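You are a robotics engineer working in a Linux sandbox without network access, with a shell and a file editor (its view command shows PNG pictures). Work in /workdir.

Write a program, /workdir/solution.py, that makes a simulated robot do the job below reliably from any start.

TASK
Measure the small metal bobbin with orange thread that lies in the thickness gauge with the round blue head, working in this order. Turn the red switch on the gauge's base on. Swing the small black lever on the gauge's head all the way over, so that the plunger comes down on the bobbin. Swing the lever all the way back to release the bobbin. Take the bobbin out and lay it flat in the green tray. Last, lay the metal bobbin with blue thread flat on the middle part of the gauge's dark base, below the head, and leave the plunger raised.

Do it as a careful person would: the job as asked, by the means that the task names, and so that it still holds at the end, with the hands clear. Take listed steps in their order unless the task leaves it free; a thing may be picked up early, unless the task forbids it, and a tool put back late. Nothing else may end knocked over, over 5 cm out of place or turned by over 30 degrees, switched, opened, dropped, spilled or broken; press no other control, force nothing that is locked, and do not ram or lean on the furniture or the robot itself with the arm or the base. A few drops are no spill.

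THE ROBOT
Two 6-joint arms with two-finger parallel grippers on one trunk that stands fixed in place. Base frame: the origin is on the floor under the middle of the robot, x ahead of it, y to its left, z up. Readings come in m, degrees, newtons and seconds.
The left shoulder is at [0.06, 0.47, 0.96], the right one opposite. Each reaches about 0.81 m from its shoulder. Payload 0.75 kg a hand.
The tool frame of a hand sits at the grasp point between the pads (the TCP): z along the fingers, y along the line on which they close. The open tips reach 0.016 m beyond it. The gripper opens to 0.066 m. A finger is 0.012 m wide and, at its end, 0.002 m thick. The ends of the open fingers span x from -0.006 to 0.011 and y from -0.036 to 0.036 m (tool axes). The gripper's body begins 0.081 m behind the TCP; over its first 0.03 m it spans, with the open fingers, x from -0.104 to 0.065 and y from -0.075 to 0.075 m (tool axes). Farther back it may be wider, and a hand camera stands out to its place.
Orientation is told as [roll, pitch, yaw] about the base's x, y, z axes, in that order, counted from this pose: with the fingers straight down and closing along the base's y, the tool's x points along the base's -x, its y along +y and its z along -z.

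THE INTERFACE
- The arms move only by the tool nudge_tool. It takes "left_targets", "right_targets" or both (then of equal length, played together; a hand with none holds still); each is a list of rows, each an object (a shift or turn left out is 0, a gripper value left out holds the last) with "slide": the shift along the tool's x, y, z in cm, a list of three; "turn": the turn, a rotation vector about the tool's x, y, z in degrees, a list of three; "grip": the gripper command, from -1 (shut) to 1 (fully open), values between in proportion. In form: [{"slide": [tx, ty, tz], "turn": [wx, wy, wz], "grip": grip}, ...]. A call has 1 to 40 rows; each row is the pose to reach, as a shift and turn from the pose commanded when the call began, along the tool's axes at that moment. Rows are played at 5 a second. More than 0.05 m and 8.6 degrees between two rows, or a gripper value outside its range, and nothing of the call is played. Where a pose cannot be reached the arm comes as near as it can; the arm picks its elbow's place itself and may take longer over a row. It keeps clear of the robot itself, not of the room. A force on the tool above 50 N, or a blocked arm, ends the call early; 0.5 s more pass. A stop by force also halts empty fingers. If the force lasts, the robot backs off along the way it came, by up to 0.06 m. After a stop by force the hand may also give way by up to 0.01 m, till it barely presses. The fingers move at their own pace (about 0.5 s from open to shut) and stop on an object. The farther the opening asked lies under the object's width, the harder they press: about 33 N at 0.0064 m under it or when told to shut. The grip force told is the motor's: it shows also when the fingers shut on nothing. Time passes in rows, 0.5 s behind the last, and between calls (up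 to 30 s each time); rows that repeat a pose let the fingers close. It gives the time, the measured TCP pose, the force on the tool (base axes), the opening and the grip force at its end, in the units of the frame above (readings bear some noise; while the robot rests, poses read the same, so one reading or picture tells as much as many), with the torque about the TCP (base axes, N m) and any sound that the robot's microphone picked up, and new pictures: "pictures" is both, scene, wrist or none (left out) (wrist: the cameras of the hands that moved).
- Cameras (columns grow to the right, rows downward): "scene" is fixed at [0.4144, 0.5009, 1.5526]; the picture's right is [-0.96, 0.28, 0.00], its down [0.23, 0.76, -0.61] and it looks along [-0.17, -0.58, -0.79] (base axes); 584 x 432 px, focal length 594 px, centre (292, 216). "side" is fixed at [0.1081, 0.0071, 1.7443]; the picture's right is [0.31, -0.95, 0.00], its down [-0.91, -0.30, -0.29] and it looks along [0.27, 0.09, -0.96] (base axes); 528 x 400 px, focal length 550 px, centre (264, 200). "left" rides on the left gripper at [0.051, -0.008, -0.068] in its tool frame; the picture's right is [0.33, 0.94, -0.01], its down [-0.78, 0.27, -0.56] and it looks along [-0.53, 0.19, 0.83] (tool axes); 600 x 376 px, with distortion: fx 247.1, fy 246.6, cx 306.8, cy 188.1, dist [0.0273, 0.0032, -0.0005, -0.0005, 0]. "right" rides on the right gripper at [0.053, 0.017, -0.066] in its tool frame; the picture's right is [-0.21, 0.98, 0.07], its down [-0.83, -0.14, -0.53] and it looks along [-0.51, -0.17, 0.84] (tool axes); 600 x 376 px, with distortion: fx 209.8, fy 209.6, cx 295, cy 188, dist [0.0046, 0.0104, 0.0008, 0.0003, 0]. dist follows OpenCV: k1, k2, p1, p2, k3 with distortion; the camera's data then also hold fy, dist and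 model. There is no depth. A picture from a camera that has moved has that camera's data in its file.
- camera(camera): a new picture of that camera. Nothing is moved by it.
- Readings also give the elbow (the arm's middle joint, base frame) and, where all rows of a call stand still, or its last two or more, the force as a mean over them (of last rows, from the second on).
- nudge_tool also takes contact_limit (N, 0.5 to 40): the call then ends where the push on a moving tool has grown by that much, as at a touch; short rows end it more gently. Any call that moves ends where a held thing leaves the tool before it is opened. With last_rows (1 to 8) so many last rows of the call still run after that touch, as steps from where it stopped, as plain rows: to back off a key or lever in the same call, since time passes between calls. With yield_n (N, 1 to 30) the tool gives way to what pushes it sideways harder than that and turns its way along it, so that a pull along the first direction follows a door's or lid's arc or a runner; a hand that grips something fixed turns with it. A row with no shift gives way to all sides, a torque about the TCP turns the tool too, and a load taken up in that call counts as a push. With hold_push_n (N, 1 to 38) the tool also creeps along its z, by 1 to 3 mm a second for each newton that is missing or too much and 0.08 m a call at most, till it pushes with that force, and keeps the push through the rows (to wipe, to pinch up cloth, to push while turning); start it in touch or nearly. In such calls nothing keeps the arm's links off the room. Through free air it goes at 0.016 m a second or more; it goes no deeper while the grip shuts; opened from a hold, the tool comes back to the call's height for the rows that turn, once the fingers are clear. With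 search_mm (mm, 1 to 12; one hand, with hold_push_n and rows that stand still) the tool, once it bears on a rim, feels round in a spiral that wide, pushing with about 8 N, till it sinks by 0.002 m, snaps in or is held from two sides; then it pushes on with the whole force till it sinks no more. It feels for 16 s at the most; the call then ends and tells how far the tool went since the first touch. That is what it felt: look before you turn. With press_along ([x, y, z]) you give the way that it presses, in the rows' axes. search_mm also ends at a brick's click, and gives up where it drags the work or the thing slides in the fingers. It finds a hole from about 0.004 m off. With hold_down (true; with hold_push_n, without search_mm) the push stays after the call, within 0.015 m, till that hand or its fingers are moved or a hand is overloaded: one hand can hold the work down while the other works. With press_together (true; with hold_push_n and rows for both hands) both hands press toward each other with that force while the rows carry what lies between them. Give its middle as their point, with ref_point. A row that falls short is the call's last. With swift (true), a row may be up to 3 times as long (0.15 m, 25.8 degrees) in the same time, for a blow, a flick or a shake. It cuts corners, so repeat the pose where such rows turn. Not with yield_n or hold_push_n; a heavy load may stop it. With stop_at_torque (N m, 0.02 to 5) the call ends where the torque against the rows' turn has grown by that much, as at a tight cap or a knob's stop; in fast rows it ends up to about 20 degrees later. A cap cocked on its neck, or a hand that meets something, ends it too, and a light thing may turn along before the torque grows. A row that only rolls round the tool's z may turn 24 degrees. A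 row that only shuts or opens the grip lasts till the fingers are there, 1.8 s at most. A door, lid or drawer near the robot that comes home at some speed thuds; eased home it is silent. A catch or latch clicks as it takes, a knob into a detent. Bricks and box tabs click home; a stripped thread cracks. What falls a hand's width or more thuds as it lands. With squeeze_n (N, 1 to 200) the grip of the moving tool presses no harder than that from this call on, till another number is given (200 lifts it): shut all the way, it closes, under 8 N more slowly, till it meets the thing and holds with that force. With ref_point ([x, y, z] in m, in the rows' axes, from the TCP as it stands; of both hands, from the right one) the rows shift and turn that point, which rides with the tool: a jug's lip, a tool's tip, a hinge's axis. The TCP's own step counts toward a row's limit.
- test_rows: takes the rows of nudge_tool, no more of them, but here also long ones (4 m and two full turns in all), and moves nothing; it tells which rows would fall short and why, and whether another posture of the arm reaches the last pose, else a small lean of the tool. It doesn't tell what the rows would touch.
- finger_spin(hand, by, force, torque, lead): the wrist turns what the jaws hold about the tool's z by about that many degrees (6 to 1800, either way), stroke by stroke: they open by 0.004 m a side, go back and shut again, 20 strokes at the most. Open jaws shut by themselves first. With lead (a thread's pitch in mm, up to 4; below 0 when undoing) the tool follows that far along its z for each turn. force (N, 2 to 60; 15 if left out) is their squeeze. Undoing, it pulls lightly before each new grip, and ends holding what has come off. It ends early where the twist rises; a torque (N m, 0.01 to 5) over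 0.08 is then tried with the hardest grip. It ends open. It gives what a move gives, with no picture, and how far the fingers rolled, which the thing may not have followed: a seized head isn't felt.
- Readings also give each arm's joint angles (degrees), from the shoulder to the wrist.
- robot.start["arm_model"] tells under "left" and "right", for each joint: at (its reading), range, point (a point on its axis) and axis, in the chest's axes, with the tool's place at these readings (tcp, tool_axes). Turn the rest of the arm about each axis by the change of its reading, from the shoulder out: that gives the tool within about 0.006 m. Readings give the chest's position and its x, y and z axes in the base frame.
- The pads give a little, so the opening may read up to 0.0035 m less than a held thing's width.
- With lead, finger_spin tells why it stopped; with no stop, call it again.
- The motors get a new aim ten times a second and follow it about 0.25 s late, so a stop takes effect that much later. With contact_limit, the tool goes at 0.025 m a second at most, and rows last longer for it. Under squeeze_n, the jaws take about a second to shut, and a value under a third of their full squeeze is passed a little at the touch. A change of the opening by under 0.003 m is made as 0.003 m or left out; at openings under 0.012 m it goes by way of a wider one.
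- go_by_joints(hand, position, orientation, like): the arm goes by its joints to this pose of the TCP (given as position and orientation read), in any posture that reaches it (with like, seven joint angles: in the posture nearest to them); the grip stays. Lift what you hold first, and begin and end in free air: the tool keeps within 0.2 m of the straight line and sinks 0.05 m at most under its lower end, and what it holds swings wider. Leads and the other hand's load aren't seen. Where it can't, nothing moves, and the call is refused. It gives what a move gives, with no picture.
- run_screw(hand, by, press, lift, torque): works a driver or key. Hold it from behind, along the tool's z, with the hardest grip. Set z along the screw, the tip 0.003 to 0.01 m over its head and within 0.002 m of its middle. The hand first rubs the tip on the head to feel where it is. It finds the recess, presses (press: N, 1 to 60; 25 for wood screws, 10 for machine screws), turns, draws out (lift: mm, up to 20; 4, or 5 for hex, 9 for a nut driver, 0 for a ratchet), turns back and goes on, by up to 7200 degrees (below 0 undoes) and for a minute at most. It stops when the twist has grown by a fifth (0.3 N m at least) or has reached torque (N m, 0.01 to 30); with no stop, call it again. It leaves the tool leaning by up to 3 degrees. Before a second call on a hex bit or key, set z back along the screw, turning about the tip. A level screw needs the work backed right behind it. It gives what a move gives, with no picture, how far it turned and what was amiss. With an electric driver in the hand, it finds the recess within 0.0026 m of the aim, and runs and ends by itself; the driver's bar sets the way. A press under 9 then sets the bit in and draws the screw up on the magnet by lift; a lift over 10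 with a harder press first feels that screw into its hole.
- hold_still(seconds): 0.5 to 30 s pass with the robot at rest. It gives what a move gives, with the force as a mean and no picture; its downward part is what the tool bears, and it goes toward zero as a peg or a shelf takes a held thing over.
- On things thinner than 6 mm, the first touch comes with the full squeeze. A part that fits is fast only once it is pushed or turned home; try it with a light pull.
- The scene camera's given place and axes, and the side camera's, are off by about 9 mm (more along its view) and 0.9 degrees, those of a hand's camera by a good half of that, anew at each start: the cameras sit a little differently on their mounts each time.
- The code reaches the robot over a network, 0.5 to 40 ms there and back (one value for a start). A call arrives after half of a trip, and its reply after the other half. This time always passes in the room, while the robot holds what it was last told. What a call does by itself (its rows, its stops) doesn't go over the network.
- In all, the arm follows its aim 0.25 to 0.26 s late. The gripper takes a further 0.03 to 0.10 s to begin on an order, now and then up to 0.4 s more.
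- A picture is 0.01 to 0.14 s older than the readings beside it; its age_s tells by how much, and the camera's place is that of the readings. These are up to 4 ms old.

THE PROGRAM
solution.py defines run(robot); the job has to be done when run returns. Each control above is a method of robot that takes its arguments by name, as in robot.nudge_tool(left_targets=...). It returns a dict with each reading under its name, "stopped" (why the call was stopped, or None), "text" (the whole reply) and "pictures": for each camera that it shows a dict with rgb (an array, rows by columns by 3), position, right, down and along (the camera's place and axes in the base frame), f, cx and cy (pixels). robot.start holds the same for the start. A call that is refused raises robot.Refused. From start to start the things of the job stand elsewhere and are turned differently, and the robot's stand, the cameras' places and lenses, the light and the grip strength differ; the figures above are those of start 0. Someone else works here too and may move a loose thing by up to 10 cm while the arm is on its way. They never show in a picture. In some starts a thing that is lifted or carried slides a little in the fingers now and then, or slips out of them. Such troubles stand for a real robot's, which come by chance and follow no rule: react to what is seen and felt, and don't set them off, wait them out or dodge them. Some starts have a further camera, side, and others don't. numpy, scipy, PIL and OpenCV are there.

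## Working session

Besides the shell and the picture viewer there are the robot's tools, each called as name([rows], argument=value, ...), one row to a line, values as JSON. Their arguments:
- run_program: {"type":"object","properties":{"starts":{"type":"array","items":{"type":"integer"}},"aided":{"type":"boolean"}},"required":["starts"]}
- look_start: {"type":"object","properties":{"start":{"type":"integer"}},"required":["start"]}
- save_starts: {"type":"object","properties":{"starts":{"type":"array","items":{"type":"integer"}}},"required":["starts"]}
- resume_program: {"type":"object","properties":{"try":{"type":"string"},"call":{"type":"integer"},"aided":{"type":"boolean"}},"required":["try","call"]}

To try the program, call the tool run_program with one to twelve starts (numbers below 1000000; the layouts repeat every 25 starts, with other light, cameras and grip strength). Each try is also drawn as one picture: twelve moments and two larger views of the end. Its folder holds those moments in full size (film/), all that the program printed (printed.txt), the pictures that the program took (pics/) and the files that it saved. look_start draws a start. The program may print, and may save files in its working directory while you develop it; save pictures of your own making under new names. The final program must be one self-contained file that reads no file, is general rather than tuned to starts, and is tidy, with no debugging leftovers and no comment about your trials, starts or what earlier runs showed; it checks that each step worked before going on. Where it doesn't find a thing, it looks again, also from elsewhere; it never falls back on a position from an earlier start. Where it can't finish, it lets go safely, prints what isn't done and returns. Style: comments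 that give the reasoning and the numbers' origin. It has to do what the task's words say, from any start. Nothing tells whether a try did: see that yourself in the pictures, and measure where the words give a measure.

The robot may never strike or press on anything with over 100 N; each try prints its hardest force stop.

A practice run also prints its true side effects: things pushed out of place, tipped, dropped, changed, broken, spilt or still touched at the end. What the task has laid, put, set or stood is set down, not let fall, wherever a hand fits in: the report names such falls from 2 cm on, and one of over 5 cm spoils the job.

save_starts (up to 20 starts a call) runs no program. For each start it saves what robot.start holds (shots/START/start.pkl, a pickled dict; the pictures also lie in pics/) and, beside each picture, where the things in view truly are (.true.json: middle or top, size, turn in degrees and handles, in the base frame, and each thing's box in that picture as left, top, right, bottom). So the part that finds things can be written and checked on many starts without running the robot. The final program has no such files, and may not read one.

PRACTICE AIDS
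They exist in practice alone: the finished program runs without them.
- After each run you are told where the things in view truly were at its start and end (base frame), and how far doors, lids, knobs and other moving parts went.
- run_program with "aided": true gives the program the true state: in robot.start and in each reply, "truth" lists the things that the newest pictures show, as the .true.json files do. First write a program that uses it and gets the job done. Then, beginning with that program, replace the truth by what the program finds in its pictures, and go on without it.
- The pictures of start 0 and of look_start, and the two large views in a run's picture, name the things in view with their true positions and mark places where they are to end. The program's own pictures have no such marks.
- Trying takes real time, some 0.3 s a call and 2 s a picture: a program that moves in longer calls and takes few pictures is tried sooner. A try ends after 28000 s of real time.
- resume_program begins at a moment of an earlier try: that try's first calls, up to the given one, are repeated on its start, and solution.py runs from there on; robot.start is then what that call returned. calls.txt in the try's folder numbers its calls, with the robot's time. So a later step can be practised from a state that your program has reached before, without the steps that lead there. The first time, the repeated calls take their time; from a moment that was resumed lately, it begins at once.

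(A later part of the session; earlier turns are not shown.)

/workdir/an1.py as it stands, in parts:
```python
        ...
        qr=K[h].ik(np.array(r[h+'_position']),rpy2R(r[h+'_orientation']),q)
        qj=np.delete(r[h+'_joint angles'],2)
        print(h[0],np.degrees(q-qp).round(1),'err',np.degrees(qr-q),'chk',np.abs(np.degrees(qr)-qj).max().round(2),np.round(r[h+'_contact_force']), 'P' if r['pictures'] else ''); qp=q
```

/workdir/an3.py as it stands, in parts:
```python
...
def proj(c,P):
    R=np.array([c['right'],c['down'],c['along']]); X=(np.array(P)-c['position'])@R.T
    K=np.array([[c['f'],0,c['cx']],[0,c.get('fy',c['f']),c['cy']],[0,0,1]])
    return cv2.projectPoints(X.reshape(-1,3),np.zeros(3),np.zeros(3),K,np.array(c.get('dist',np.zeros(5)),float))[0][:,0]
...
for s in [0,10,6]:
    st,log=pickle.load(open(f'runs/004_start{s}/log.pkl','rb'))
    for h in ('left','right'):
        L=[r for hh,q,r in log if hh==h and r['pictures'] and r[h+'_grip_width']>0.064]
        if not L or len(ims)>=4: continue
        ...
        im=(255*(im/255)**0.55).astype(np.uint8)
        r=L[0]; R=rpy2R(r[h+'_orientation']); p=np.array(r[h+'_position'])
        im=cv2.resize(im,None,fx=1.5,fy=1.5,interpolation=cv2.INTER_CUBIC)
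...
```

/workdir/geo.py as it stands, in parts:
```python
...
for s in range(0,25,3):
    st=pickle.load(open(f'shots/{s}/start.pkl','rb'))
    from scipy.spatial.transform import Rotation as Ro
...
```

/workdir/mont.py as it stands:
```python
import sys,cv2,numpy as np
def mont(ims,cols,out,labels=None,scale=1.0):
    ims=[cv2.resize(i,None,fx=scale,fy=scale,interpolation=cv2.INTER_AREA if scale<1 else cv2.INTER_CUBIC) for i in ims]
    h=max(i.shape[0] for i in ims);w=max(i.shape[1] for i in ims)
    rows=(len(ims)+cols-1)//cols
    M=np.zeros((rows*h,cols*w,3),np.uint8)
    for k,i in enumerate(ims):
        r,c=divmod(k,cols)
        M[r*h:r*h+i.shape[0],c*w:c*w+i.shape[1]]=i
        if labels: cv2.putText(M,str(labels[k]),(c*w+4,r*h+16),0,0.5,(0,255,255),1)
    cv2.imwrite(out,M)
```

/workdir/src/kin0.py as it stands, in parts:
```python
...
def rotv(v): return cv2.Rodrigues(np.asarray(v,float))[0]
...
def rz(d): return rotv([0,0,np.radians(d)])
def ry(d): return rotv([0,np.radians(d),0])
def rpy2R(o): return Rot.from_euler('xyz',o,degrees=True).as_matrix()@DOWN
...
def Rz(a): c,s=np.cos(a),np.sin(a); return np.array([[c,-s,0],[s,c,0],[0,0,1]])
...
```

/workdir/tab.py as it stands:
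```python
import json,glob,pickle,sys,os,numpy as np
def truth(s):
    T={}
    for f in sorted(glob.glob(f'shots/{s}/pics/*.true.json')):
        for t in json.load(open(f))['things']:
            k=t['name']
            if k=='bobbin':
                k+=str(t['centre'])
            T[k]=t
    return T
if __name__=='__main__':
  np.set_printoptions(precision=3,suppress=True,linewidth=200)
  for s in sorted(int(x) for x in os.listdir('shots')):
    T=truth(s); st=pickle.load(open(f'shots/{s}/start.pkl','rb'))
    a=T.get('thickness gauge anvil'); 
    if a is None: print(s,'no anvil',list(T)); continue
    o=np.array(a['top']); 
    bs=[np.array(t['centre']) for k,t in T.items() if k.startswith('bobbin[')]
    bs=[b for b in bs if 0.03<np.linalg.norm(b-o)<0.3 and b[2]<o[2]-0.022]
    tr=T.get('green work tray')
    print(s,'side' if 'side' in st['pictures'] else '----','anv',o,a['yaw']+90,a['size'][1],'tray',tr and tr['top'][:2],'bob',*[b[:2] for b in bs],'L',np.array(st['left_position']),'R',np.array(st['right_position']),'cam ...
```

View /workdir/pics/m1.jpg

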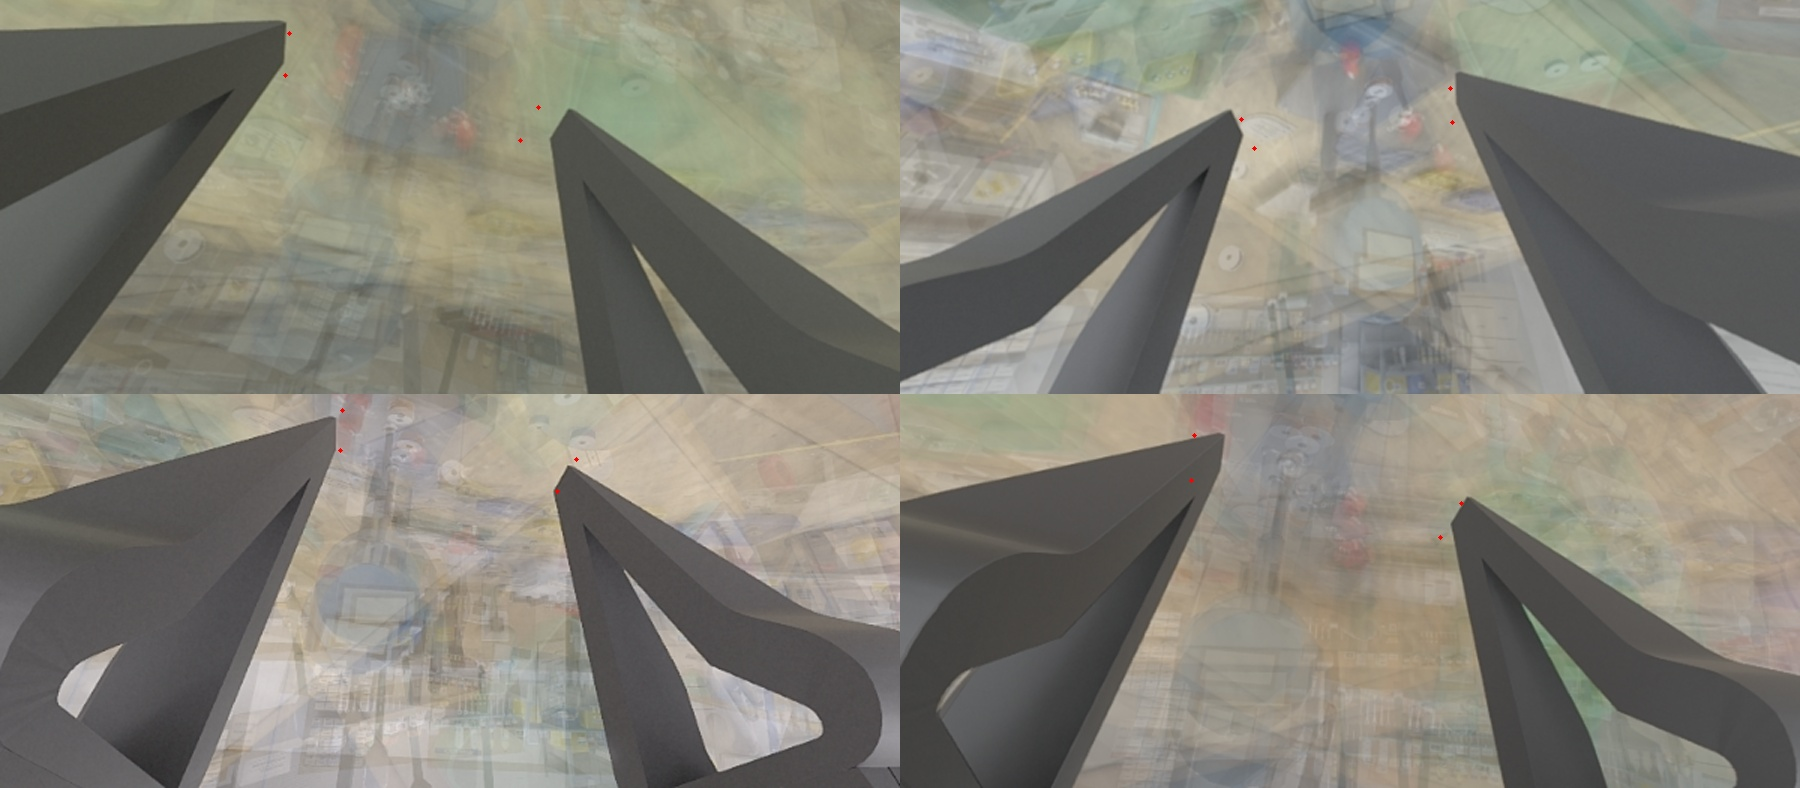

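View /workdir/pics/m2.jpg

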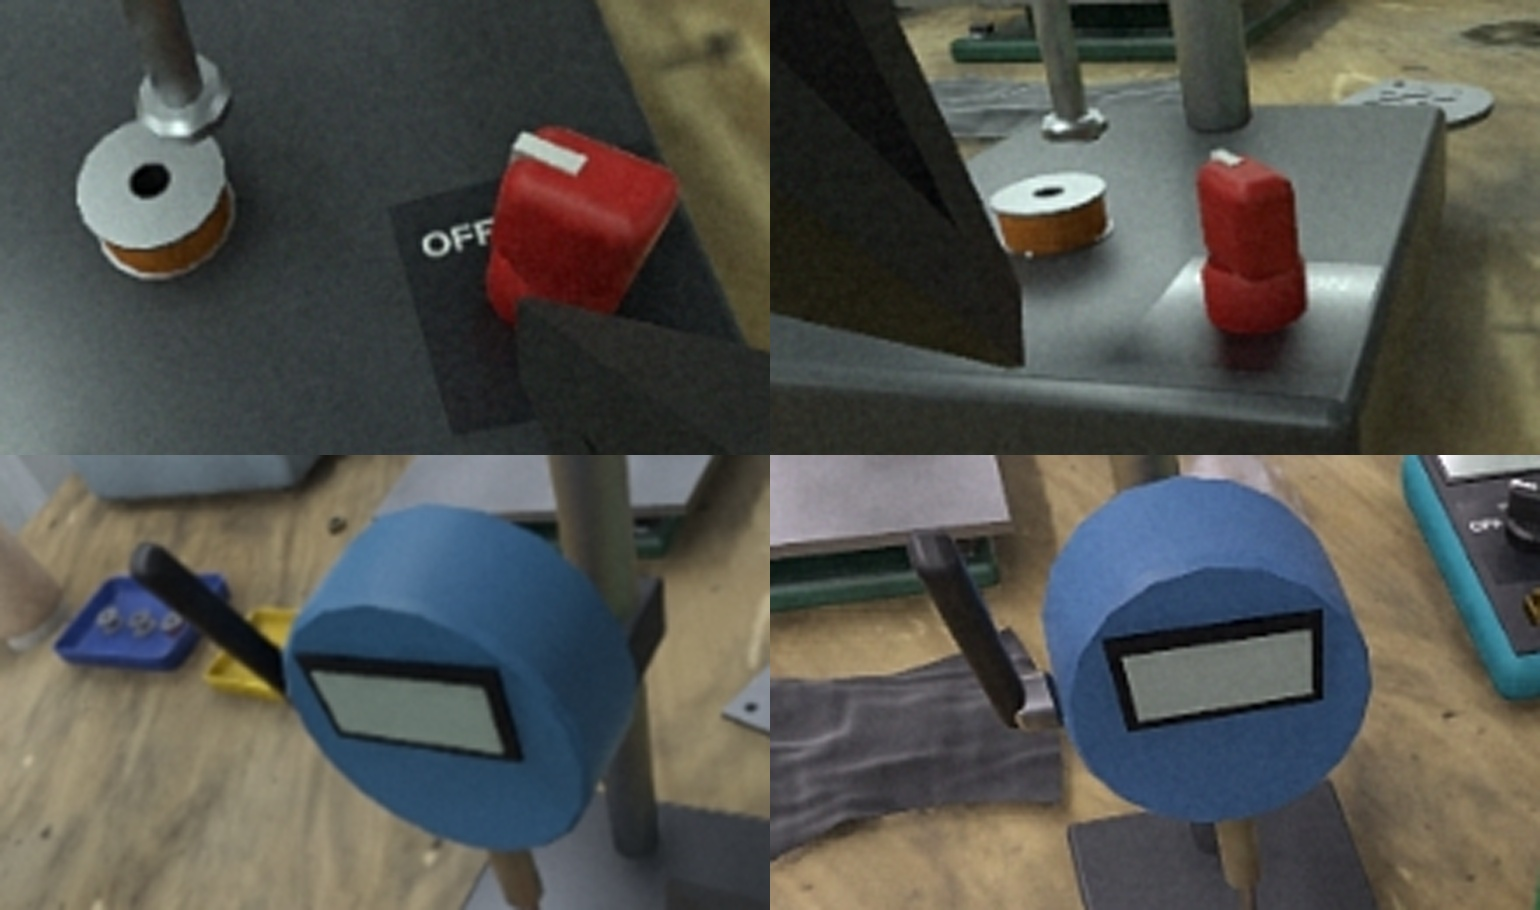

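```bash
cd /workdir; cat > src/vis0.py <<'E'
from kin0 import *
class Cam:
    def __init__(s,c):
        s.rgb=c['rgb'].astype(np.float32); s.f=np.array([c['f'],c.get('fy',c['f'])]); s.c=np.array([c['cx'],c['cy']])-0.5
        s.d=np.array(c.get('dist',np.zeros(5)),float); s.p=np.array(c['position'],float)
        s.R=Rot.from_matrix(np.array([c['right'],c['down'],c['along']]).T).as_matrix()
    def px(s,X):
        z=np.maximum(X[...,2],1e-3); x=X[...,0]/z;y=X[...,1]/z; r=np.minimum(x*x+y*y,4); k1,k2,p1,p2,k3=s.d
        g=1+r*(k1+r*(k2+r*k3))
        return np.stack([x*g+2*p1*x*y+p2*(r+2*x*x),y*g+p1*(r+2*y*y)+2*p2*x*y],-1)*s.f+s.c
    def sample(s,U):
        U=U.astype(np.float32); return cv2.remap(s.rgb,U[...,0],U[...,1],cv2.INTER_LINEAR,borderMode=cv2.BORDER_REPLICATE)
    def inside(s,U,m=3): return (U[:,0]>m)&(U[:,1]>m)&(U[:,0]<s.rgb.shape[1]-1-m)&(U[:,1]<s.rgb.shape[0]-1-m)
    def edges(s,U,N,W,reach):
        t=np.arange(-reach-3,reach+3.01,0.5); T=N[:,::-1]*[1,-1]
        pr=sum(s.sample(U[:,None]+t[None,:,None]*N[:,None]+a*T[:,None]) for a in(-1,0,1))/3
        g=np.linalg.norm(pr[:,2:]-pr[:,:-2],axis=2); g=np.pad(g,((0,0),(1,1))); g=cv2.blur(g,(3,1))
        ch=np.einsum('ntc,nc->nt',np.log(pr+15),W); st=np.zeros_like(ch); st[:,5:-5]=(ch[:,:-10]+ch[:,2:-8]-ch[:,8:-2]-ch[:,10:])/2
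        pk=np.zeros_like(g,bool); pk[:,1:-1]=(g[:,1:-1]>=g[:,2:])&(g[:,1:-1]>g[:,:-2])
        sc=pk*np.clip(st,0,None)*np.sqrt(g)*np.exp(-0.7*(t/reach)**2)*(np.abs(t)<=reach)
        i=sc.argmax(1).clip(1,len(t)-2); a=np.arange(len(U)); l,m,r=g[a,i-1],g[a,i],g[a,i+1]
        off=t[i]+0.25*(l-r)/np.minimum(l-2*m+r,-1e-6)
        return off,np.where(sc[a,i]>0,st[a,i],0)
E
cat > cal_f.py <<'E'
import sys; sys.path.insert(0,'src')
from vis0 import *
from mont import *
from scipy.optimize import least_squares
from scipy.sparse import lil_matrix
np.set_printoptions(precision=3,suppress=True,linewidth=200)
cams=[]
def add(rs,h):
    r=rs[-1]; c=Cam(r['pictures'][h]); R=rpy2R(r[h+'_orientation']); p=np.array(r[h+'_position'])
    cams.append(dict(R=R.T@c.R,p=R.T@(c.p-p),v=[(Cam(r['pictures'][h]),r[h+'_grip_width']) for r in rs]))
    if len(rs)>1: print(np.std([rpy2R(r[h+'_orientation']).T@(r['pictures'][h]['position']-r[h+'_position']) for r in rs],0)*1000,cams[-1]['p']*1000,1000*rpy2R(st[h+'_orientation']).T@(st['pictures'][h]['position']-st[h+'_position']))
for s in [0,6,10,22]:
    st,log=pickle.load(open(f'runs/004_start{s}/log.pkl','rb'))
    for h in('left','right'):
        L=[r for hh,q,r in log if hh==h and r['pictures']]
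        if L: add(L,h)
for s in range(25):
    if s in(0,6): continue
    st=pickle.load(open(f'shots/{s}/start.pkl','rb'))
    for h in('left','right'): add([st],h)
g=np.array([6,-6,0.3,1.5,0.3,0.35,0.3,16.0]) # xhi,xlo,yoff,thick,slopeA_x,slopeA_y,slopeC_x,z
def pts(g,w):
    P=[];D=[];I=[]
    for sg in(1,-1):
        y=w*500+g[2]
        for t in np.arange(2,36,2.): P.append([g[0]+g[4]*t,sg*(y+g[3]+g[5]*t),g[7]-t]); D.append([g[4],sg*g[5],-1]); I.append([0,sg*(y+2),g[7]-12])
        for t in np.linspace(.2,.8,7): P.append([g[0]*t+g[1]*(1-t),sg*y,g[7]]); D.append([1,0,0]); I.append([0,sg*(y+6),g[7]-12])
        for t in np.arange(2,50,3.): P.append([g[1]-g[6]*t,sg*y,g[7]-t]); D.append([-g[6],0,-1]); I.append([0,sg*(y+6),g[7]-12])
    return np.array(P)/1000,np.array(D)/1000,np.array(I)/1000
def pr(c,e,v,P): return v.px((P-c['p']-e[:3]/1000)@(c['R']@rotv(np.radians(e[3:]))))
E=np.zeros((len(cams),6)); rng=np.random.default_rng(0)
def normals(c,e,v,w):
    P,D,I=pts(g,w); U=pr(c,e,v,P); T=pr(c,e,v,P+D)-U; N=T[:,::-1]*[1,-1]; N/=np.linalg.norm(N,axis=1)[:,None]
    return U,N*np.sign(((U-pr(c,e,v,I))*N).sum(1))[:,None]
for it,reach in enumerate([25,20,15,10,6,4,3]):
    obs=[]
    for i,c in enumerate(cams):
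        if it<2 and i>=6: continue
        for v,w in c['v']:
            if w<0.035: continue
            U,N=normals(c,E[i],v,w); o,q=v.edges(U,N,np.tile([-.5,-.4,-.1],(len(U),1)),reach); m=(q>0.3)&v.inside(U)
            obs.append((i,v,w,m,(U+N*o[:,None])[m],N[m]))
    def res(x):
        g=x[:8];E=x[8:].reshape(-1,6); PP={w:pts(g,w)[0] for w in set(o[2] for o in obs)}
        r=np.concatenate([((pr(cams[i],E[i],v,PP[w][m])-M)*N).sum(1) for i,v,w,m,M,N in obs]); res.r=r
        s=reach/6; r=np.sign(r)*s*np.sqrt(np.log1p((r/s)**2))
        return np.r_[r,(E/[3,3,3,.3,.3,.3]).ravel()]
    n=sum(o[3].sum() for o in obs); S=lil_matrix((n+E.size,8+E.size)); a=0
    for o in obs: b=a+o[3].sum(); S[a:b,:8]=1; S[a:b,8+6*o[0]:14+6*o[0]]=1; a=b
    for j in range(E.size): S[n+j,8+j]=1
    x=least_squares(res,np.r_[g,E.ravel()],jac_sparsity=S,x_scale='jac',max_nfev=25).x; g=x[:8];E=x[8:].reshape(-1,6)
    print(reach,g,np.median(np.abs(res.r)),n)
print(E[:6],E.std(0),E.mean(0))
ims=[]
for i in [0,3,8,21]:
    v,w=[x for x in cams[i]['v'] if x[1]>.035][0]; im=v.rgb[...,::-1].astype(np.uint8).copy()
    for u in normals(cams[i],E[i],v,w)[0]: cv2.circle(im,tuple(np.round(u).astype(int)),1,(0,0,255),-1)
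    ims.append(im[100:])
mont(ims,2,'pics/m1.jpg')
E
time python3 cal_f.py
```

```text
[0.098 0.142 0.154] [ 51.55   -6.157 -69.061] [ 51.35   -6.287 -68.99 ]
[0.126 0.2   0.138] [ 53.585  17.328 -66.872] [ 53.669  16.68  -67.236]
[0.132 0.194 0.134] [ 51.137 -15.816 -64.685] [ 51.44  -15.789 -64.854]
[0.149 0.151 0.136] [ 52.293  10.013 -67.26 ] [ 52.588  10.192 -67.152]
[0.161 0.157 0.193] [ 49.505 -18.566 -68.676] [ 49.982 -18.58  -68.885]
[0.158 0.125 0.104] [ 44.64   15.914 -66.251] [ 44.564  15.537 -66.401]
25 [ 5.886 -5.089  2.199 -0.445  0.278  0.2    0.141 20.399] 0.4946873888273382 4579
20 [ 6.344 -4.867  1.823 -0.408  0.273  0.254  0.158 19.806] 0.2091612637708653 4796
15 [ 6.76  -4.713  1.858 -1.435  0.262  0.282  0.166 19.909] 0.24011808393670517 7962
10 [ 6.776 -4.784  1.868 -1.59   0.258  0.295  0.166 20.069] 0.21763023623635103 7930
6 [ 6.757 -4.875  1.943 -1.736  0.252  0.31   0.168 20.046] 0.19963819461563828 7840
4 [ 6.89  -4.655  1.849 -1.618  0.243  0.332  0.173 19.539] 0.19034790359425952 7742
3 [ 7.219 -3.972  1.449 -1.025  0.233  0.359  0.179 18.382] 0.18563393154041322 7684
[[ -4.768  -0.861   9.155   0.09   -1.083  -0.176]
 [ -4.062  -2.112   2.089   0.132   0.95    0.763]
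 [  4.771  -3.075 -10.059   0.329  -1.437  -0.507]
 [  0.672   4.964  -3.951   0.479   1.377  -0.038]
 [  5.146   2.709  -1.608   0.301  -1.028  -0.479]
 [ -3.176  -6.202   5.201   0.247   1.658  -0.113]] [3.192 3.059 4.349 0.143 0.474 0.405] [-0.012 -0.231  0.002  0.103  0.029 -0.023]
real	0m20.263s
user	0m19.434s
sys	0m0.555s
```

View /workdir/pics/m1.jpg

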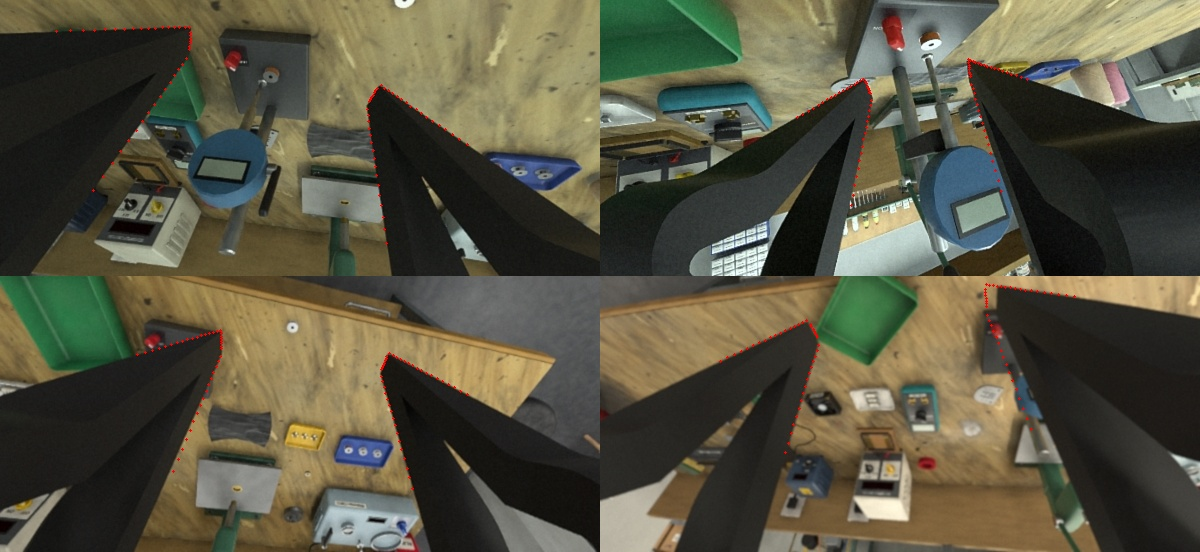

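```bash
cd /workdir; python3 - <<'E'
s=open('cal_f.py').read()
a=s.index("for it,reach in"); b=s.index("print(E[:6]")
s=s[:a]+'''
def coarse(c):
    mu=np.zeros(6); sd=np.array([4,4,5,.3,.3,.3])
    for d in (6,4,3,2):
        S=mu+sd*rng.standard_normal((1500,6)); sc=0
        for v,w in [x for x in c['v'] if x[1]>.035][:4]:
            U,N=normals(c,mu,v,w); P=pts(g,w)[0]
            J=np.array([pr(c,mu+e,v,P)-U for e in np.eye(6)]); X=U+np.einsum('sj,jnk->snk',S-mu,J)
            L=cv2.GaussianBlur(np.log(v.rgb.max(2)+15),(0,0),d/2)
            f=lambda X:cv2.remap(L,X[...,0].astype('f'),X[...,1].astype('f'),1,borderMode=1)
            sc=sc+np.clip(f(X+d*N)-f(X-d*N),-.6,.6).sum(1)
        B=S[np.argsort(-sc)[:30]]; mu=B[:5].mean(0); sd=B.std(0)*1.2
    return mu
for it,reach in enumerate([15,10,6,4,10,6,4,3,3]):
    obs=[]
    for i,c in enumerate(cams):
        if it<4 and i>=6: continue
        if it in(0,4): E[i]=coarse(c)
        for v,w in c['v']:
            if w<0.015: continue
            U,N=normals(c,E[i],v,w); o,q=v.edges(U,N,np.tile([-.5,-.4,-.1],(len(U),1)),reach); m=(q>0.3)&v.inside(U)
            if w<0.05:
                P=pts(g,w)[0]; m&=(P[:,1]*c['p'][1]<0)|((P[:,0]>0.005)&(P[:,2]>-0.008))
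            obs.append((i,v,w,m,(U+N*o[:,None])[m],N[m]))
    ng=len(g)
    for k in range(6):
        H=np.diag(np.r_[1/gs**2,np.tile(1/np.array([3,3,3,.3,.3,.3])**2,len(E))]); b=H@np.r_[g-g0,E.ravel()]; rr=[]
        for i,v,w,m,M,N in obs:
            f=lambda x:((pr(cams[i],x[ng:],v,pts(x[:ng],w)[0][m])-M)*N).sum(1)
            x=np.r_[g,E[i]]; r=f(x); J=np.array([(f(x+1e-3*e)-r)/1e-3 for e in np.eye(len(x))]).T
            W=1/(1+(r/(reach/6))**2)**2; ix=np.r_[np.arange(ng),ng+6*i+np.arange(6)]
            H[np.ix_(ix,ix)]+=J.T@(J*W[:,None]); b[ix]+=J.T@(W*r); rr+=list(r)
        d=-np.linalg.solve(H,b); g=g+d[:ng]; E+=d[ng:].reshape(-1,6)
    print(reach,g,np.median(np.abs(rr)),len(rr))
print(np.sqrt(np.diag(np.linalg.inv(H)))[:ng])
pickle.dump(E[:6],open('he.pkl','wb'))
'''+s[b:]
s=s.replace("g=np.array([6,-6,0.3,1.5,0.3,0.35,0.3,16.0])","g=np.array([7,-4,0.5,0.5,0.23,0.36,0.2,16.0,0.]);g0=g.copy();gs=np.array([3,3,3,3,.3,.3,.3,3,.1])")
s=s.replace("P.append([g[1]-g[6]*t,sg*y,g[7]-t])","P.append([g[1]-g[6]*t,sg*(y+g[8]*t),g[7]-t])").replace("    if len(rs)>1: print","    if 0: print")
open('cal_f.py','w').write(s)
E
time python3 cal_f.py
```

```text
15 [ 8.006 -1.811 -0.053  1.985  0.209  0.419  0.343 14.169  0.089] 0.09840199596247357 5219
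10 [ 7.96  -1.877 -0.044  2.053  0.206  0.426  0.355 14.189  0.097] 0.08016687693160829 5195
6 [ 7.971 -1.859 -0.045  2.027  0.206  0.427  0.356 14.181  0.097] 0.07751451945800542 5127
4 [ 7.979 -1.849 -0.05   2.025  0.205  0.427  0.357 14.169  0.098] 0.07596447566480363 5090
10 [ 7.775 -1.999 -0.033  2.054  0.209  0.424  0.356 14.787  0.099] 0.10443636866664925 8698
6 [ 7.824 -1.972 -0.075  2.072  0.207  0.428  0.356 14.658  0.098] 0.08588520837225547 8568
4 [ 7.849 -1.947 -0.077  2.061  0.207  0.429  0.356 14.599  0.098] 0.08286280774812688 8505
3 [ 7.856 -1.941 -0.077  2.059  0.207  0.428  0.356 14.589  0.098] 0.08267328543898607 8465
3 [ 7.856 -1.941 -0.077  2.061  0.207  0.428  0.356 14.587  0.098] 0.08334391482745179 8462
[0.417 0.42  0.05  0.142 0.003 0.007 0.004 0.435 0.001]
[[-4.866 -2.843  9.218 -0.423  0.129 -0.001]
 [-4.173 -1.008  2.866 -0.235  0.062  0.345]
 [ 4.267 -5.059 -8.688 -0.137 -0.154  0.087]
 [ 0.419  6.712 -2.988  0.069  0.218 -0.406]
 [ 5.142  0.922 -0.4   -0.312  0.051  0.058]
 [-3.963 -3.616  5.206  0.248 -0.118 -0.498]] [3.455 3.331 4.153 0.162 0.111 0.275] [-0.056 -0.495  0.027 -0.005  0.002 -0.066]
real	0m19.732s
user	0m19.873s
sys	0m0.369s
```

View /workdir/pics/m1.jpg

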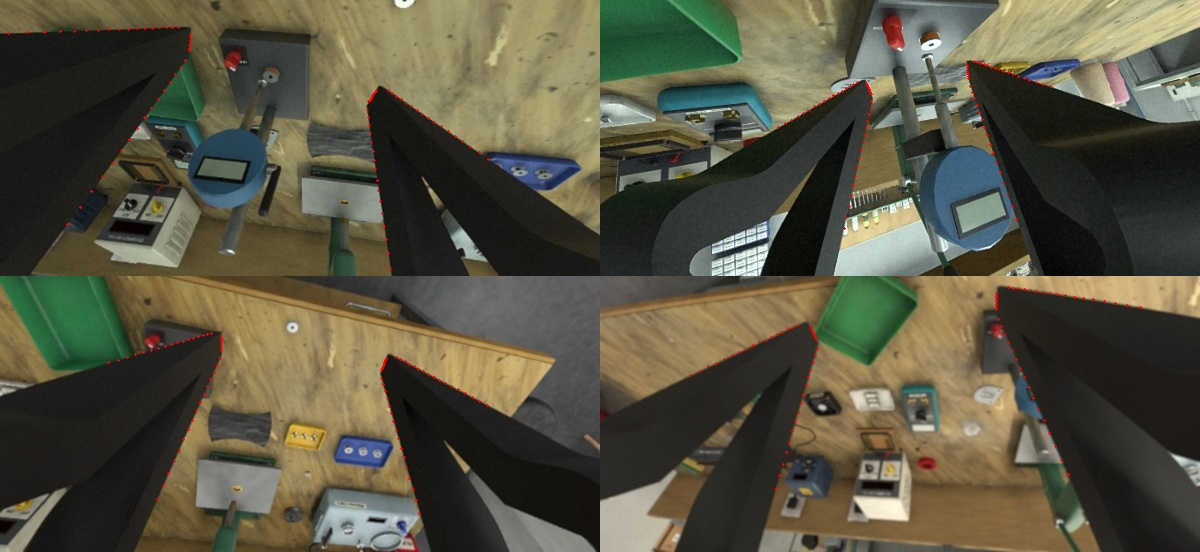

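```bash
cd /workdir; cat >> tab.py <<'E'
def gauge_truth(s):
    T=truth(s); a=T['thickness gauge anvil']; o=np.array(a['top']); lv=T['thickness gauge lift lever']
    y=np.radians(a['yaw']+90); R=np.array([[np.cos(y),-np.sin(y),0],[np.sin(y),np.cos(y),0],[0,0,1]])
    A=[.145,.08,.09,.1806]; B=[lv['pivot'][2]-o[2],*a['size'],lv['handles'][0][2]-o[2]]
    if 'thickness gauge' in T: A+=[.12,.15,.23]; B+=T['thickness gauge']['size']
    k=np.dot(A,B)/np.dot(A,A)
    return o-R@[0,.008*k,0],y,k
E
cat > cal_g.py <<'E'
import sys; sys.path.insert(0,'src')
from vis0 import *
from mont import *
from tab import gauge_truth
np.set_printoptions(precision=2,suppress=True,linewidth=200)
def box(lo,hi,r=0):
    C=np.array([[x,y,z] for x in(lo[0]+r,hi[0]-r) for y in(lo[1]+r,hi[1]-r) for z in(lo[2]+r,hi[2]-r)],float)
    if not r: return C
    S=np.array([[x,y,z] for x in(-1,1) for y in(-1,1) for z in(-1,1)])
    D=np.array([[x,y,z] for x in(0,1) for y in(0,1) for z in(0,1)][1:],float); D/=np.linalg.norm(D,axis=1)[:,None]
    return (C[:,None]+r*S[:,None]*D).reshape(-1,3)
def cyl(x,y,r,z0,z1,n=24):
    a=np.arange(n)*2*np.pi/n
    return np.vstack([np.c_[x+r*np.cos(a),y+r*np.sin(a),np.full(n,z)] for z in(z0,z1)])
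G0=dict(br=3,bx0=-50,bx1=100,by=60,hr=32,hx0=-12,hx1=12,hz=145,gx=-13,gy=19,gz0=145,gz1=161,kr=7.5,kz=9,kl=8,kw=4.5,kt=24,krr=2,ka=45,cx=75,cr=9,ly=46,lw=3,lt=3,ll=48,bor=10.3,boh=9.2,sr=4.5,pr=2.5)
def parts(g):
    g=dict(zip(G0,g))
    return dict(
     base=(box([g['bx0'],-g['by'],-30],[g['bx1'],g['by'],0],g['br']),[-1.3,0,1]),
     head=(cyl(0,g['hz'],g['hr'],g['hx0'],g['hx1'],48)[:,[2,0,1]],[-1,0,1]),
     glass=(box([g['gx'],-g['gy'],g['gz0']],[g['gx'],g['gy'],g['gz1']]),[.5,.2,0]),
     foot=(cyl(-25,-40,g['kr'],0,g['kz']),[1,-1,0]),
     blade=(box([-g['kl'],-g['kw'],8],[g['kl'],g['kw'],g['kt']],g['krr'])@rz(g['ka']).T+[-25,-40,0],[1,-1,0]),
     column=(cyl(g['cx'],0,g['cr'],0,200),[-.7,0,.5]),
     arm=(box([8,-11,98],[90,11,122]),None),
     stem=(cyl(0,0,g['sr'],72,113),None),
     plunger=(cyl(0,0,g['pr'],20,72),None),
     shoe=(cyl(0,0,5.5,20,23),None),
     bobbin=(cyl(0,8,g['bor'],0,g['boh']),[.7,0,0]),
     lever=(box([-g['ll'],g['ly']-g['lw'],-g['lt']],[0,g['ly']+g['lw'],g['lt']],1.5)@ry(70).T+[0,0,145],[-.3,-.3,-.3]))
def finger_hulls(w):
    out=[]
    for sg in(1,-1):
        out.append(np.array([[x,sg*(w*500+y),15-t] for t in(0,30,62) for x in(8+.21*t,-2-.356*t) for y in(.098*t,2+.43*t)])/1000)
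        out.append(np.array([[x,sg*(w*500+y),15-t] for t,xh in((36,15),(47,24),(62,33)) for x in(xh,0) for y in(.098*t,2+.43*t)])/1000)
    return out
def hull(U): return cv2.convexHull(np.clip(U,-3e3,3e3).astype('f'),returnPoints=False)[:,0]
def contours(v,Rc,pc,P,masks):
    UV={n:v.px((V-pc)@Rc) for n,(V,_) in P.items()}; H={n:hull(U) for n,U in UV.items()}; out=[]
    def within(X,Q,m):
        d=np.roll(Q,-1,0)-Q; n=d[:,::-1]*[1,-1]/np.maximum(np.linalg.norm(d,axis=1),1e-9)[:,None]
        return (X@n.T-(Q*n).sum(1)).max(1)<m
    for n,(V,w) in P.items():
        if w is None or (n=='glass' and pc[0]>-60): continue
        h=H[n]; Q=UV[n][h]; d=np.roll(Q,-1,0)-Q; L=np.linalg.norm(d,axis=1); cs=np.r_[0,np.cumsum(L)]
        s=np.arange(0,cs[-1],max(3,cs[-1]/120)); k=np.searchsorted(cs,s,'right')-1; t=(s-cs[k])/L[k]
        i,j=h[k],np.roll(h,-1)[k]; X=V[i]*(1-t[:,None])+V[j]*t[:,None]; U=v.px((X-pc)@Rc); N=(d/L[:,None])[k][:,::-1]*[1,-1]
        ok=v.inside(U)
        for m in P:
            if m!=n and m!='base' and n!='glass' and not(n=='head' and m in('column','arm')): ok&=~within(U,UV[m][H[m]],2)
        for Q in masks: ok&=~within(U,Q,3)
        out+=[(n,a,b,c,u,nn,w) for a,b,c,u,nn in zip(i[ok],j[ok],t[ok],U[ok],N[ok])]
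    return out
HE=pickle.load(open('he.pkl','rb')); views=[]; ci=0
for s in [0,6,10,22]:
    st,log=pickle.load(open(f'runs/004_start{s}/log.pkl','rb')); o,yaw,k=gauge_truth(s); G=Rz(yaw)
    for h in('left','right'):
        L=[r for hh,q,r in log if hh==h and r['pictures']]
        if not L: continue
        r=L[-1]; c=Cam(r['pictures'][h]); R=rpy2R(r[h+'_orientation']); p=np.array(r[h+'_position'])
        Rm=R.T@c.R@rotv(np.radians(HE[ci,3:])); pm=R.T@(c.p-p)+HE[ci,:3]/1000+[0,0,.0004]; ci+=1
        for r in L:
            v=Cam(r['pictures'][h]); R=rpy2R(r[h+'_orientation']); p=np.array(r[h+'_position'])
            M=[v.px((F-pm)@Rm) for F in finger_hulls(r[h+'_grip_width'])]
            views.append(dict(s=s,h=h,v=v,R=R,p=p,Rm=Rm,pm=pm,o=o,G=G,k=k,masks=[m[hull(m)] for m in M],q=np.radians(np.delete(r[h+'_joint angles'],2)),F=r[h+'_contact_force']))
def pose(w,e):
    R=rotv(np.radians(e[3:]))@w['R']; p=w['p']+e[:3]/1000
    return w['G'].T@R@w['Rm'],w['G'].T@(p+R@w['pm']-w['o'])/w['k']*1000
def pr(w,e,X): R,p=pose(w,e); return w['v'].px((X-p)@R)
def X3(P,C): return np.array([P[c[0]][0][c[1]]*(1-c[3])+P[c[0]][0][c[2]]*c[3] for c in C])
g=np.array(list(G0.values()),float); g0=g.copy(); gs=np.array([0.01 if n in('bx0','bx1','by') else 3 for n in G0]); E=np.zeros((len(views),6)); rng=np.random.default_rng(0)
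def coarse(w):
    mu=np.zeros(6); sd=np.array([7,7,7,2.5,2.5,2.5]); P=parts(g); v=w['v']
    for d in (6,4,3,2):
        C=contours(v,*pose(w,mu),P,w['masks']); X=X3(P,C); U=pr(w,mu,X); N=np.array([c[5] for c in C]); W=np.array([c[6] for c in C])
        S=mu+sd*rng.standard_normal((1500,6))
        J=np.array([pr(w,mu+e,X)-U for e in np.eye(6)]); Y=U+np.einsum('sj,jnk->snk',S-mu,J)
        L=cv2.GaussianBlur(np.log(v.rgb+15),(0,0),d/2)
        f=lambda X:cv2.remap(L,X[...,0].astype('f'),X[...,1].astype('f'),1,borderMode=1)
        sc=np.clip(np.einsum('snc,nc->sn',f(Y-d*N)-f(Y+d*N),W),-.6,.6).sum(1)
        B=S[np.argsort(-sc)[:30]]; mu=B[:3].mean(0); sd=B.std(0)*.7
    return mu
ng=len(g)
for it,reach in enumerate([12,10,6,8,5,3,3]):
    obs=[]; P=parts(g)
    for i,w in enumerate(views):
        if it in(0,3): E[i]=coarse(w)
        C=contours(w['v'],*pose(w,E[i]),P,w['masks']); U=np.array([c[4] for c in C]); N=np.array([c[5] for c in C])
        o,q=w['v'].edges(U,N,np.array([c[6] for c in C]),reach); m=q>0.2
        obs.append(([c for c,a in zip(C,m) if a],(U+N*o[:,None])[m],N[m]))
    for k in range(3):
        H=np.diag(np.r_[1/gs**2,np.tile(1/np.array([20,20,20,5,5,5])**2,len(E))]); b=H@np.r_[g-g0,E.ravel()]; rr=[]
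        P=parts(g); PJ=[parts(g+.01*e) for e in np.eye(ng)]
        for i,(C,M,N) in enumerate(obs):
            w=views[i]; f=lambda e,X:((pr(w,e,X)-M)*N).sum(1)
            off=dict(zip(P,np.cumsum([0]+[len(p[0]) for p in P.values()]))); I=np.array([off[c[0]]+c[1] for c in C]); Jx=np.array([off[c[0]]+c[2] for c in C]); t=np.array([c[3] for c in C])[:,None]
            def XX(P): V=np.vstack([p[0] for p in P.values()]); return V[I]*(1-t)+V[Jx]*t
            X=XX(P); r=f(E[i],X); J=np.array([(f(E[i],XX(p))-r)/.01 for p in PJ]+[(f(E[i]+.01*e,X)-r)/.01 for e in np.eye(6)]).T
            W=1/(1+(r/(reach/3))**2)**2; ix=np.r_[np.arange(ng),ng+6*i+np.arange(6)]
            H[np.ix_(ix,ix)]+=J.T@(J*W[:,None]); b[ix]+=J.T@(W*r); rr+=list(zip([c[0] for c in C],r)); w['res']=np.median(np.abs(r)); w['H']=J[:,ng:].T@(J[:,ng:]*W[:,None])
        d=-np.linalg.solve(H,b); g=g+d[:ng]; E+=d[ng:].reshape(-1,6)
    print(reach,np.median([abs(x[1]) for x in rr]),len(rr))
print({n:round(float(x),2) for n,x in zip(G0,g)})
for n in P:
    x=np.array([a[1] for a in rr if a[0]==n])
    if len(x): print(n,len(x),np.median(x).round(2),np.median(np.abs(x)).round(2))
for w,e in list(zip(views,E))[::2]: print(w['s'],w['h'][0],np.degrees(w['q']).round(),e.round(1),round(w['res'],2))
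pickle.dump([({k:x for k,x in w.items() if k!='v'},e) for w,e in zip(views,E)],open('poseerr.pkl','wb'))
ims=[]
for i in [3,22,38,50,66,80]:
    w=views[i]; im=cv2.resize(w['v'].rgb[...,::-1].astype(np.uint8),None,fx=2,fy=2)
    for n,(V,_) in P.items():
        U=pr(w,E[i],V); cv2.polylines(im,[np.round((U[hull(U)]+.5)*2-.5).astype(np.int32)],True,(255,0,255),1)
    for m in w['masks']: cv2.polylines(im,[np.round(m*2).astype(np.int32)],True,(0,255,255),1)
    ims.append(im[:650,300:900])
mont(ims,3,'pics/m1.jpg')
E
time python3 cal_g.py
```

```text
Traceback (most recent call last):
  File "/workdir/cal_g.py", line 87, in <module>
    if it in(0,3): E[i]=coarse(w)
                        ~~~~~~^^^
  File "/workdir/cal_g.py", line 75, in coarse
    C=contours(v,*pose(w,mu),P,w['masks']); X=X3(P,C); U=pr(w,mu,X); N=np.array([c[5] for c in C]); W=np.array([c[6] for c in C])
  File "/workdir/cal_g.py", line 46, in contours
    s=np.arange(0,cs[-1],max(3,cs[-1]/120)); k=np.searchsorted(cs,s,'right')-1; t=(s-cs[k])/L[k]
                                                                                            ~^^^
IndexError: index 17 is out of bounds for axis 0 with size 17

real	0m0.610s
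user	0m0.674s
sys	0m0.143s
```

View /workdir/pics/m1.jpg

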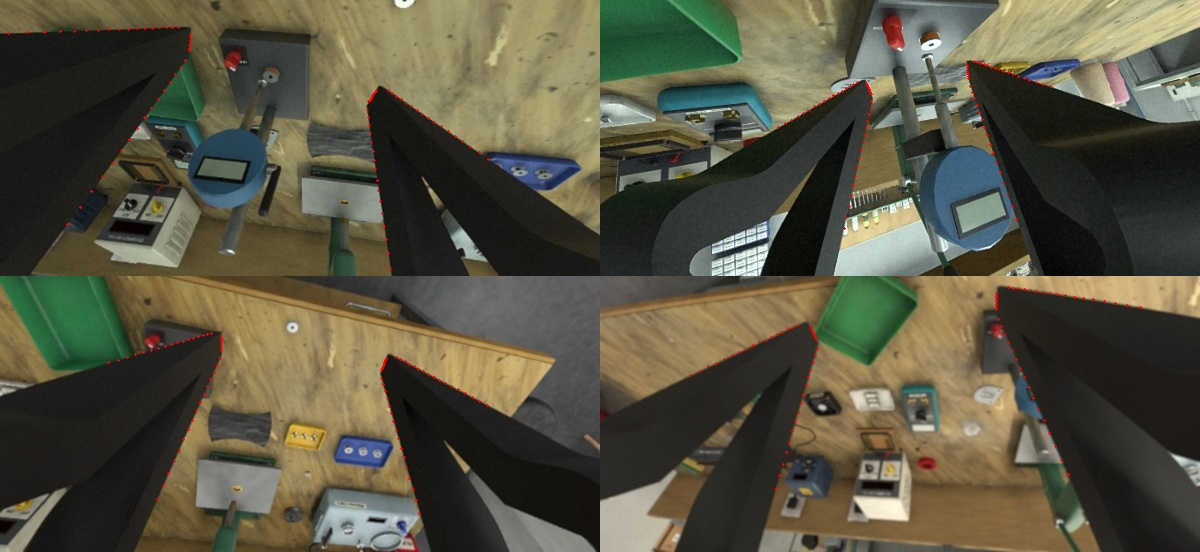

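```bash
cd /workdir; sed -i 's/s=np.arange(0,cs\[-1\],max/s=np.arange(0,cs[-1]-1,max/' cal_g.py; time python3 cal_g.py
```

```text
12 0.23057453777053472 22501
10 0.18786147175480544 22461
6 0.1541096064977988 22204
8 0.17242269150472872 22386
5 0.14587276535607185 22131
3 0.1318006560206753 21877
3 0.1305603900124495 21889
{'br': 3.57, 'bx0': -50.0, 'bx1': 100.0, 'by': 59.99, 'hr': 35.84, 'hx0': -11.74, 'hx1': 11.51, 'hz': 145.39, 'gx': -15.04, 'gy': 20.19, 'gz0': 149.12, 'gz1': 165.39, 'kr': 7.68, 'kz': 7.81, 'kl': 8.71, 'kw': 4.7, 'kt': 24.49, 'krr': 4.96, 'ka': 59.41, 'cx': 75.32, 'cr': 8.89, 'ly': 46.2, 'lw': 3.66, 'lt': 3.19, 'll': 49.54, 'bor': 10.26, 'boh': 9.43, 'sr': 4.5, 'pr': 2.5}
base 6464 -0.0 0.11
head 6225 0.01 0.19
glass 3613 -0.01 0.08
foot 673 0.07 0.2
blade 626 0.02 0.33
column 714 -0.0 0.11
bobbin 1048 0.02 0.18
lever 2526 0.0 0.15
0 l [62. 13. 94. -7. 64. 50.] [-4.3 -1.3  1.2 -1.4  1.   1.3] 0.14
0 l [ 71.  42.  51. -16.  88.  96.] [-4.1 -1.3  0.7 -1.5  1.1  0.7] 0.17
0 l [ 78.  11. 121. -54.  39. 107.] [-3.9  1.1 -1.4 -1.1  1.2  1.3] 0.16
0 l [ 70.  16. 108. -42.  41.  92.] [-3.3  0.4 -0.7 -1.3  1.1  1.1] 0.11
0 l [ 77.  44.  58. -59.  88. -90.] [-0.4  1.4 -1.7 -1.2  1.1  0.9] 0.13
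0 l [ 77.  38.  70. -60.  79. -88.] [-0.7  1.4 -1.6 -1.2  1.1  1. ] 0.14
0 l [ 87.  24. 108. -87.  72. -58.] [-0.1  3.2 -1.6 -0.8  1.3  1.3] 0.13
0 r [66. 20. 81. -9. 68. 45.] [-2.2 -1.3 -0.6 -0.1 -0.   1.8] 0.12
0 r [ 56.  14. 104.  -6.  40.  10.] [-0.6 -1.6 -0.7 -0.  -0.3  1.5] 0.11
0 r [ 65.  19. 102. -23.  40.  44.] [-0.9 -1.9 -1.1 -0.5 -0.3  1.5] 0.17
0 r [ 61.  20. 103. -22.  34.  31.] [ 0.2 -1.4 -0.6 -0.5 -0.1  1.4] 0.15
0 r [  64.   20.  113. -125.   25.  -32.] [ 2.4 -2.  -0.  -1.5 -0.8  0.5] 0.19
0 r [  75.   20.  114. -104.   45.  -43.] [ 1.4 -2.6 -0.8 -1.8 -0.6  0.2] 0.11
0 r [  64.   25.  105. -104.   16.  -76.] [ 1.9 -1.7 -0.3 -1.1 -0.9  0.7] 0.12
6 l [ 51.  19.  90. -24.  41.  44.] [-1.3  1.6  0.1 -2.3  1.1  1.3] 0.18
6 l [ 66.  30.  76. -46.  67.  77.] [-2.3  2.2 -3.3 -1.9  1.4  1. ] 0.14
6 l [ 62.  47.  38. -34.  89.  68.] [-2.1  0.8 -2.5 -2.   1.2  0.5] 0.18
6 l [ 57.  25.  78. -30.  60.  52.] [-1.8  1.8 -1.1 -2.2  1.2  1. ] 0.14
6 l [ 53.   4. 104. -67.  24. -99.] [ 1.3  3.7  0.3 -2.2  1.6  0.8] 0.16
6 l [  47.   14.  113. -147.   19.  -20.] [ 2.6  6.6 -0.8 -2.   1.8  1.6] 0.15
6 l [ 70.  40.  64. -78.  81. -79.] [ 1.5  4.2 -3.7 -1.8  1.7  0.7] 0.11
6 r [48. 19. 93. -1. 24. 12.] [ 2.  -3.9 -4.4 -0.2  0.3 -0.3] 0.13
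6 r [ 64.  22.  84. -37.  51.  59.] [ 0.2 -4.  -7.9 -1.   0.6 -0.1] 0.11
6 r [52. 29. 66. -8. 66. 19.] [-0.9 -2.2 -4.9 -0.1  0.8  0.4] 0.16
6 r [ 55.  35.  58. -13.  66.  37.] [-0.5 -2.6 -5.8 -0.3  0.7  0.5] 0.15
6 r [ 76.  33.  79. -88.  72. -65.] [ 3.9 -5.3 -8.3 -2.1  0.7 -1.2] 0.12
6 r [  63.   22.   77.  -60.   41. -112.] [ 2.9 -3.1 -6.8 -1.4  0.5 -0.3] 0.1
6 r [ 74.  43.  65. -87.  78. -63.] [ 4.7 -6.  -8.3 -2.   1.  -1.2] 0.09
10 l [-10.  15.  97.  14.  46. -29.] [-1.6  1.5 -1.4 -1.5 -0.1  3.3] 0.13
10 l [ 22.  27.  92. -44.  52.  80.] [-1.5 -0.8 -1.9 -1.5 -2.4  2.8] 0.11
10 l [ -6.  14. 102.   6.  41. -21.] [-1.   1.7 -1.3 -1.5 -0.4  3.2] 0.13
10 l [  5.  21.  89. -14.  50.  18.] [-1.   0.6 -0.4 -1.4 -1.   3.2] 0.11
10 l [ 20.  34.  87. -73.  61. -61.] [-0.3  0.3  1.  -2.4 -3.2  1.4] 0.12
10 l [  18.   15.  128. -133.   55.  -26.] [-0.1 -0.2  1.5 -4.  -1.5 -0.1] 0.1
10 l [-19.  13. 100.  69.  48.  76.] [-0.4  0.3  0.4 -2.7  1.9  1.6] 0.13
22 r [-29.  -8. 115.  14.  66. -54.] [-1.2 -5.8  1.6  0.8 -2.6 -1.8] 0.13
22 r [-18. -10. 121.   7.  61. -28.] [-0.9 -3.7  1.5  1.4 -2.4 -1.6] 0.11
22 r [-17. -16. 139.  24.  28. -40.] [-3.8 -8.3  3.1  1.  -2.2 -2.6] 0.15
22 r [ -7. -17. 121.   2.  61.   2.] [-1.7 -1.3  1.8  2.  -2.3 -1.2] 0.14
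22 r [-49.  -2. 126.  74.  77.  53.] [ -3.7 -13.4   3.2   0.5  -1.1  -3.9] 0.22
22 r [-20.  -8. 144. 110.  27.  40.] [ -9.2 -14.7  -2.3   0.7   0.5  -3.4] 0.15
22 r [  10.  -16.  156. -133.   39.  -25.] [-12.   -5.7  -8.3   2.5   1.7  -0.9] 0.12
real	0m21.850s
user	0m22.816s
sys	0m1.411s
```

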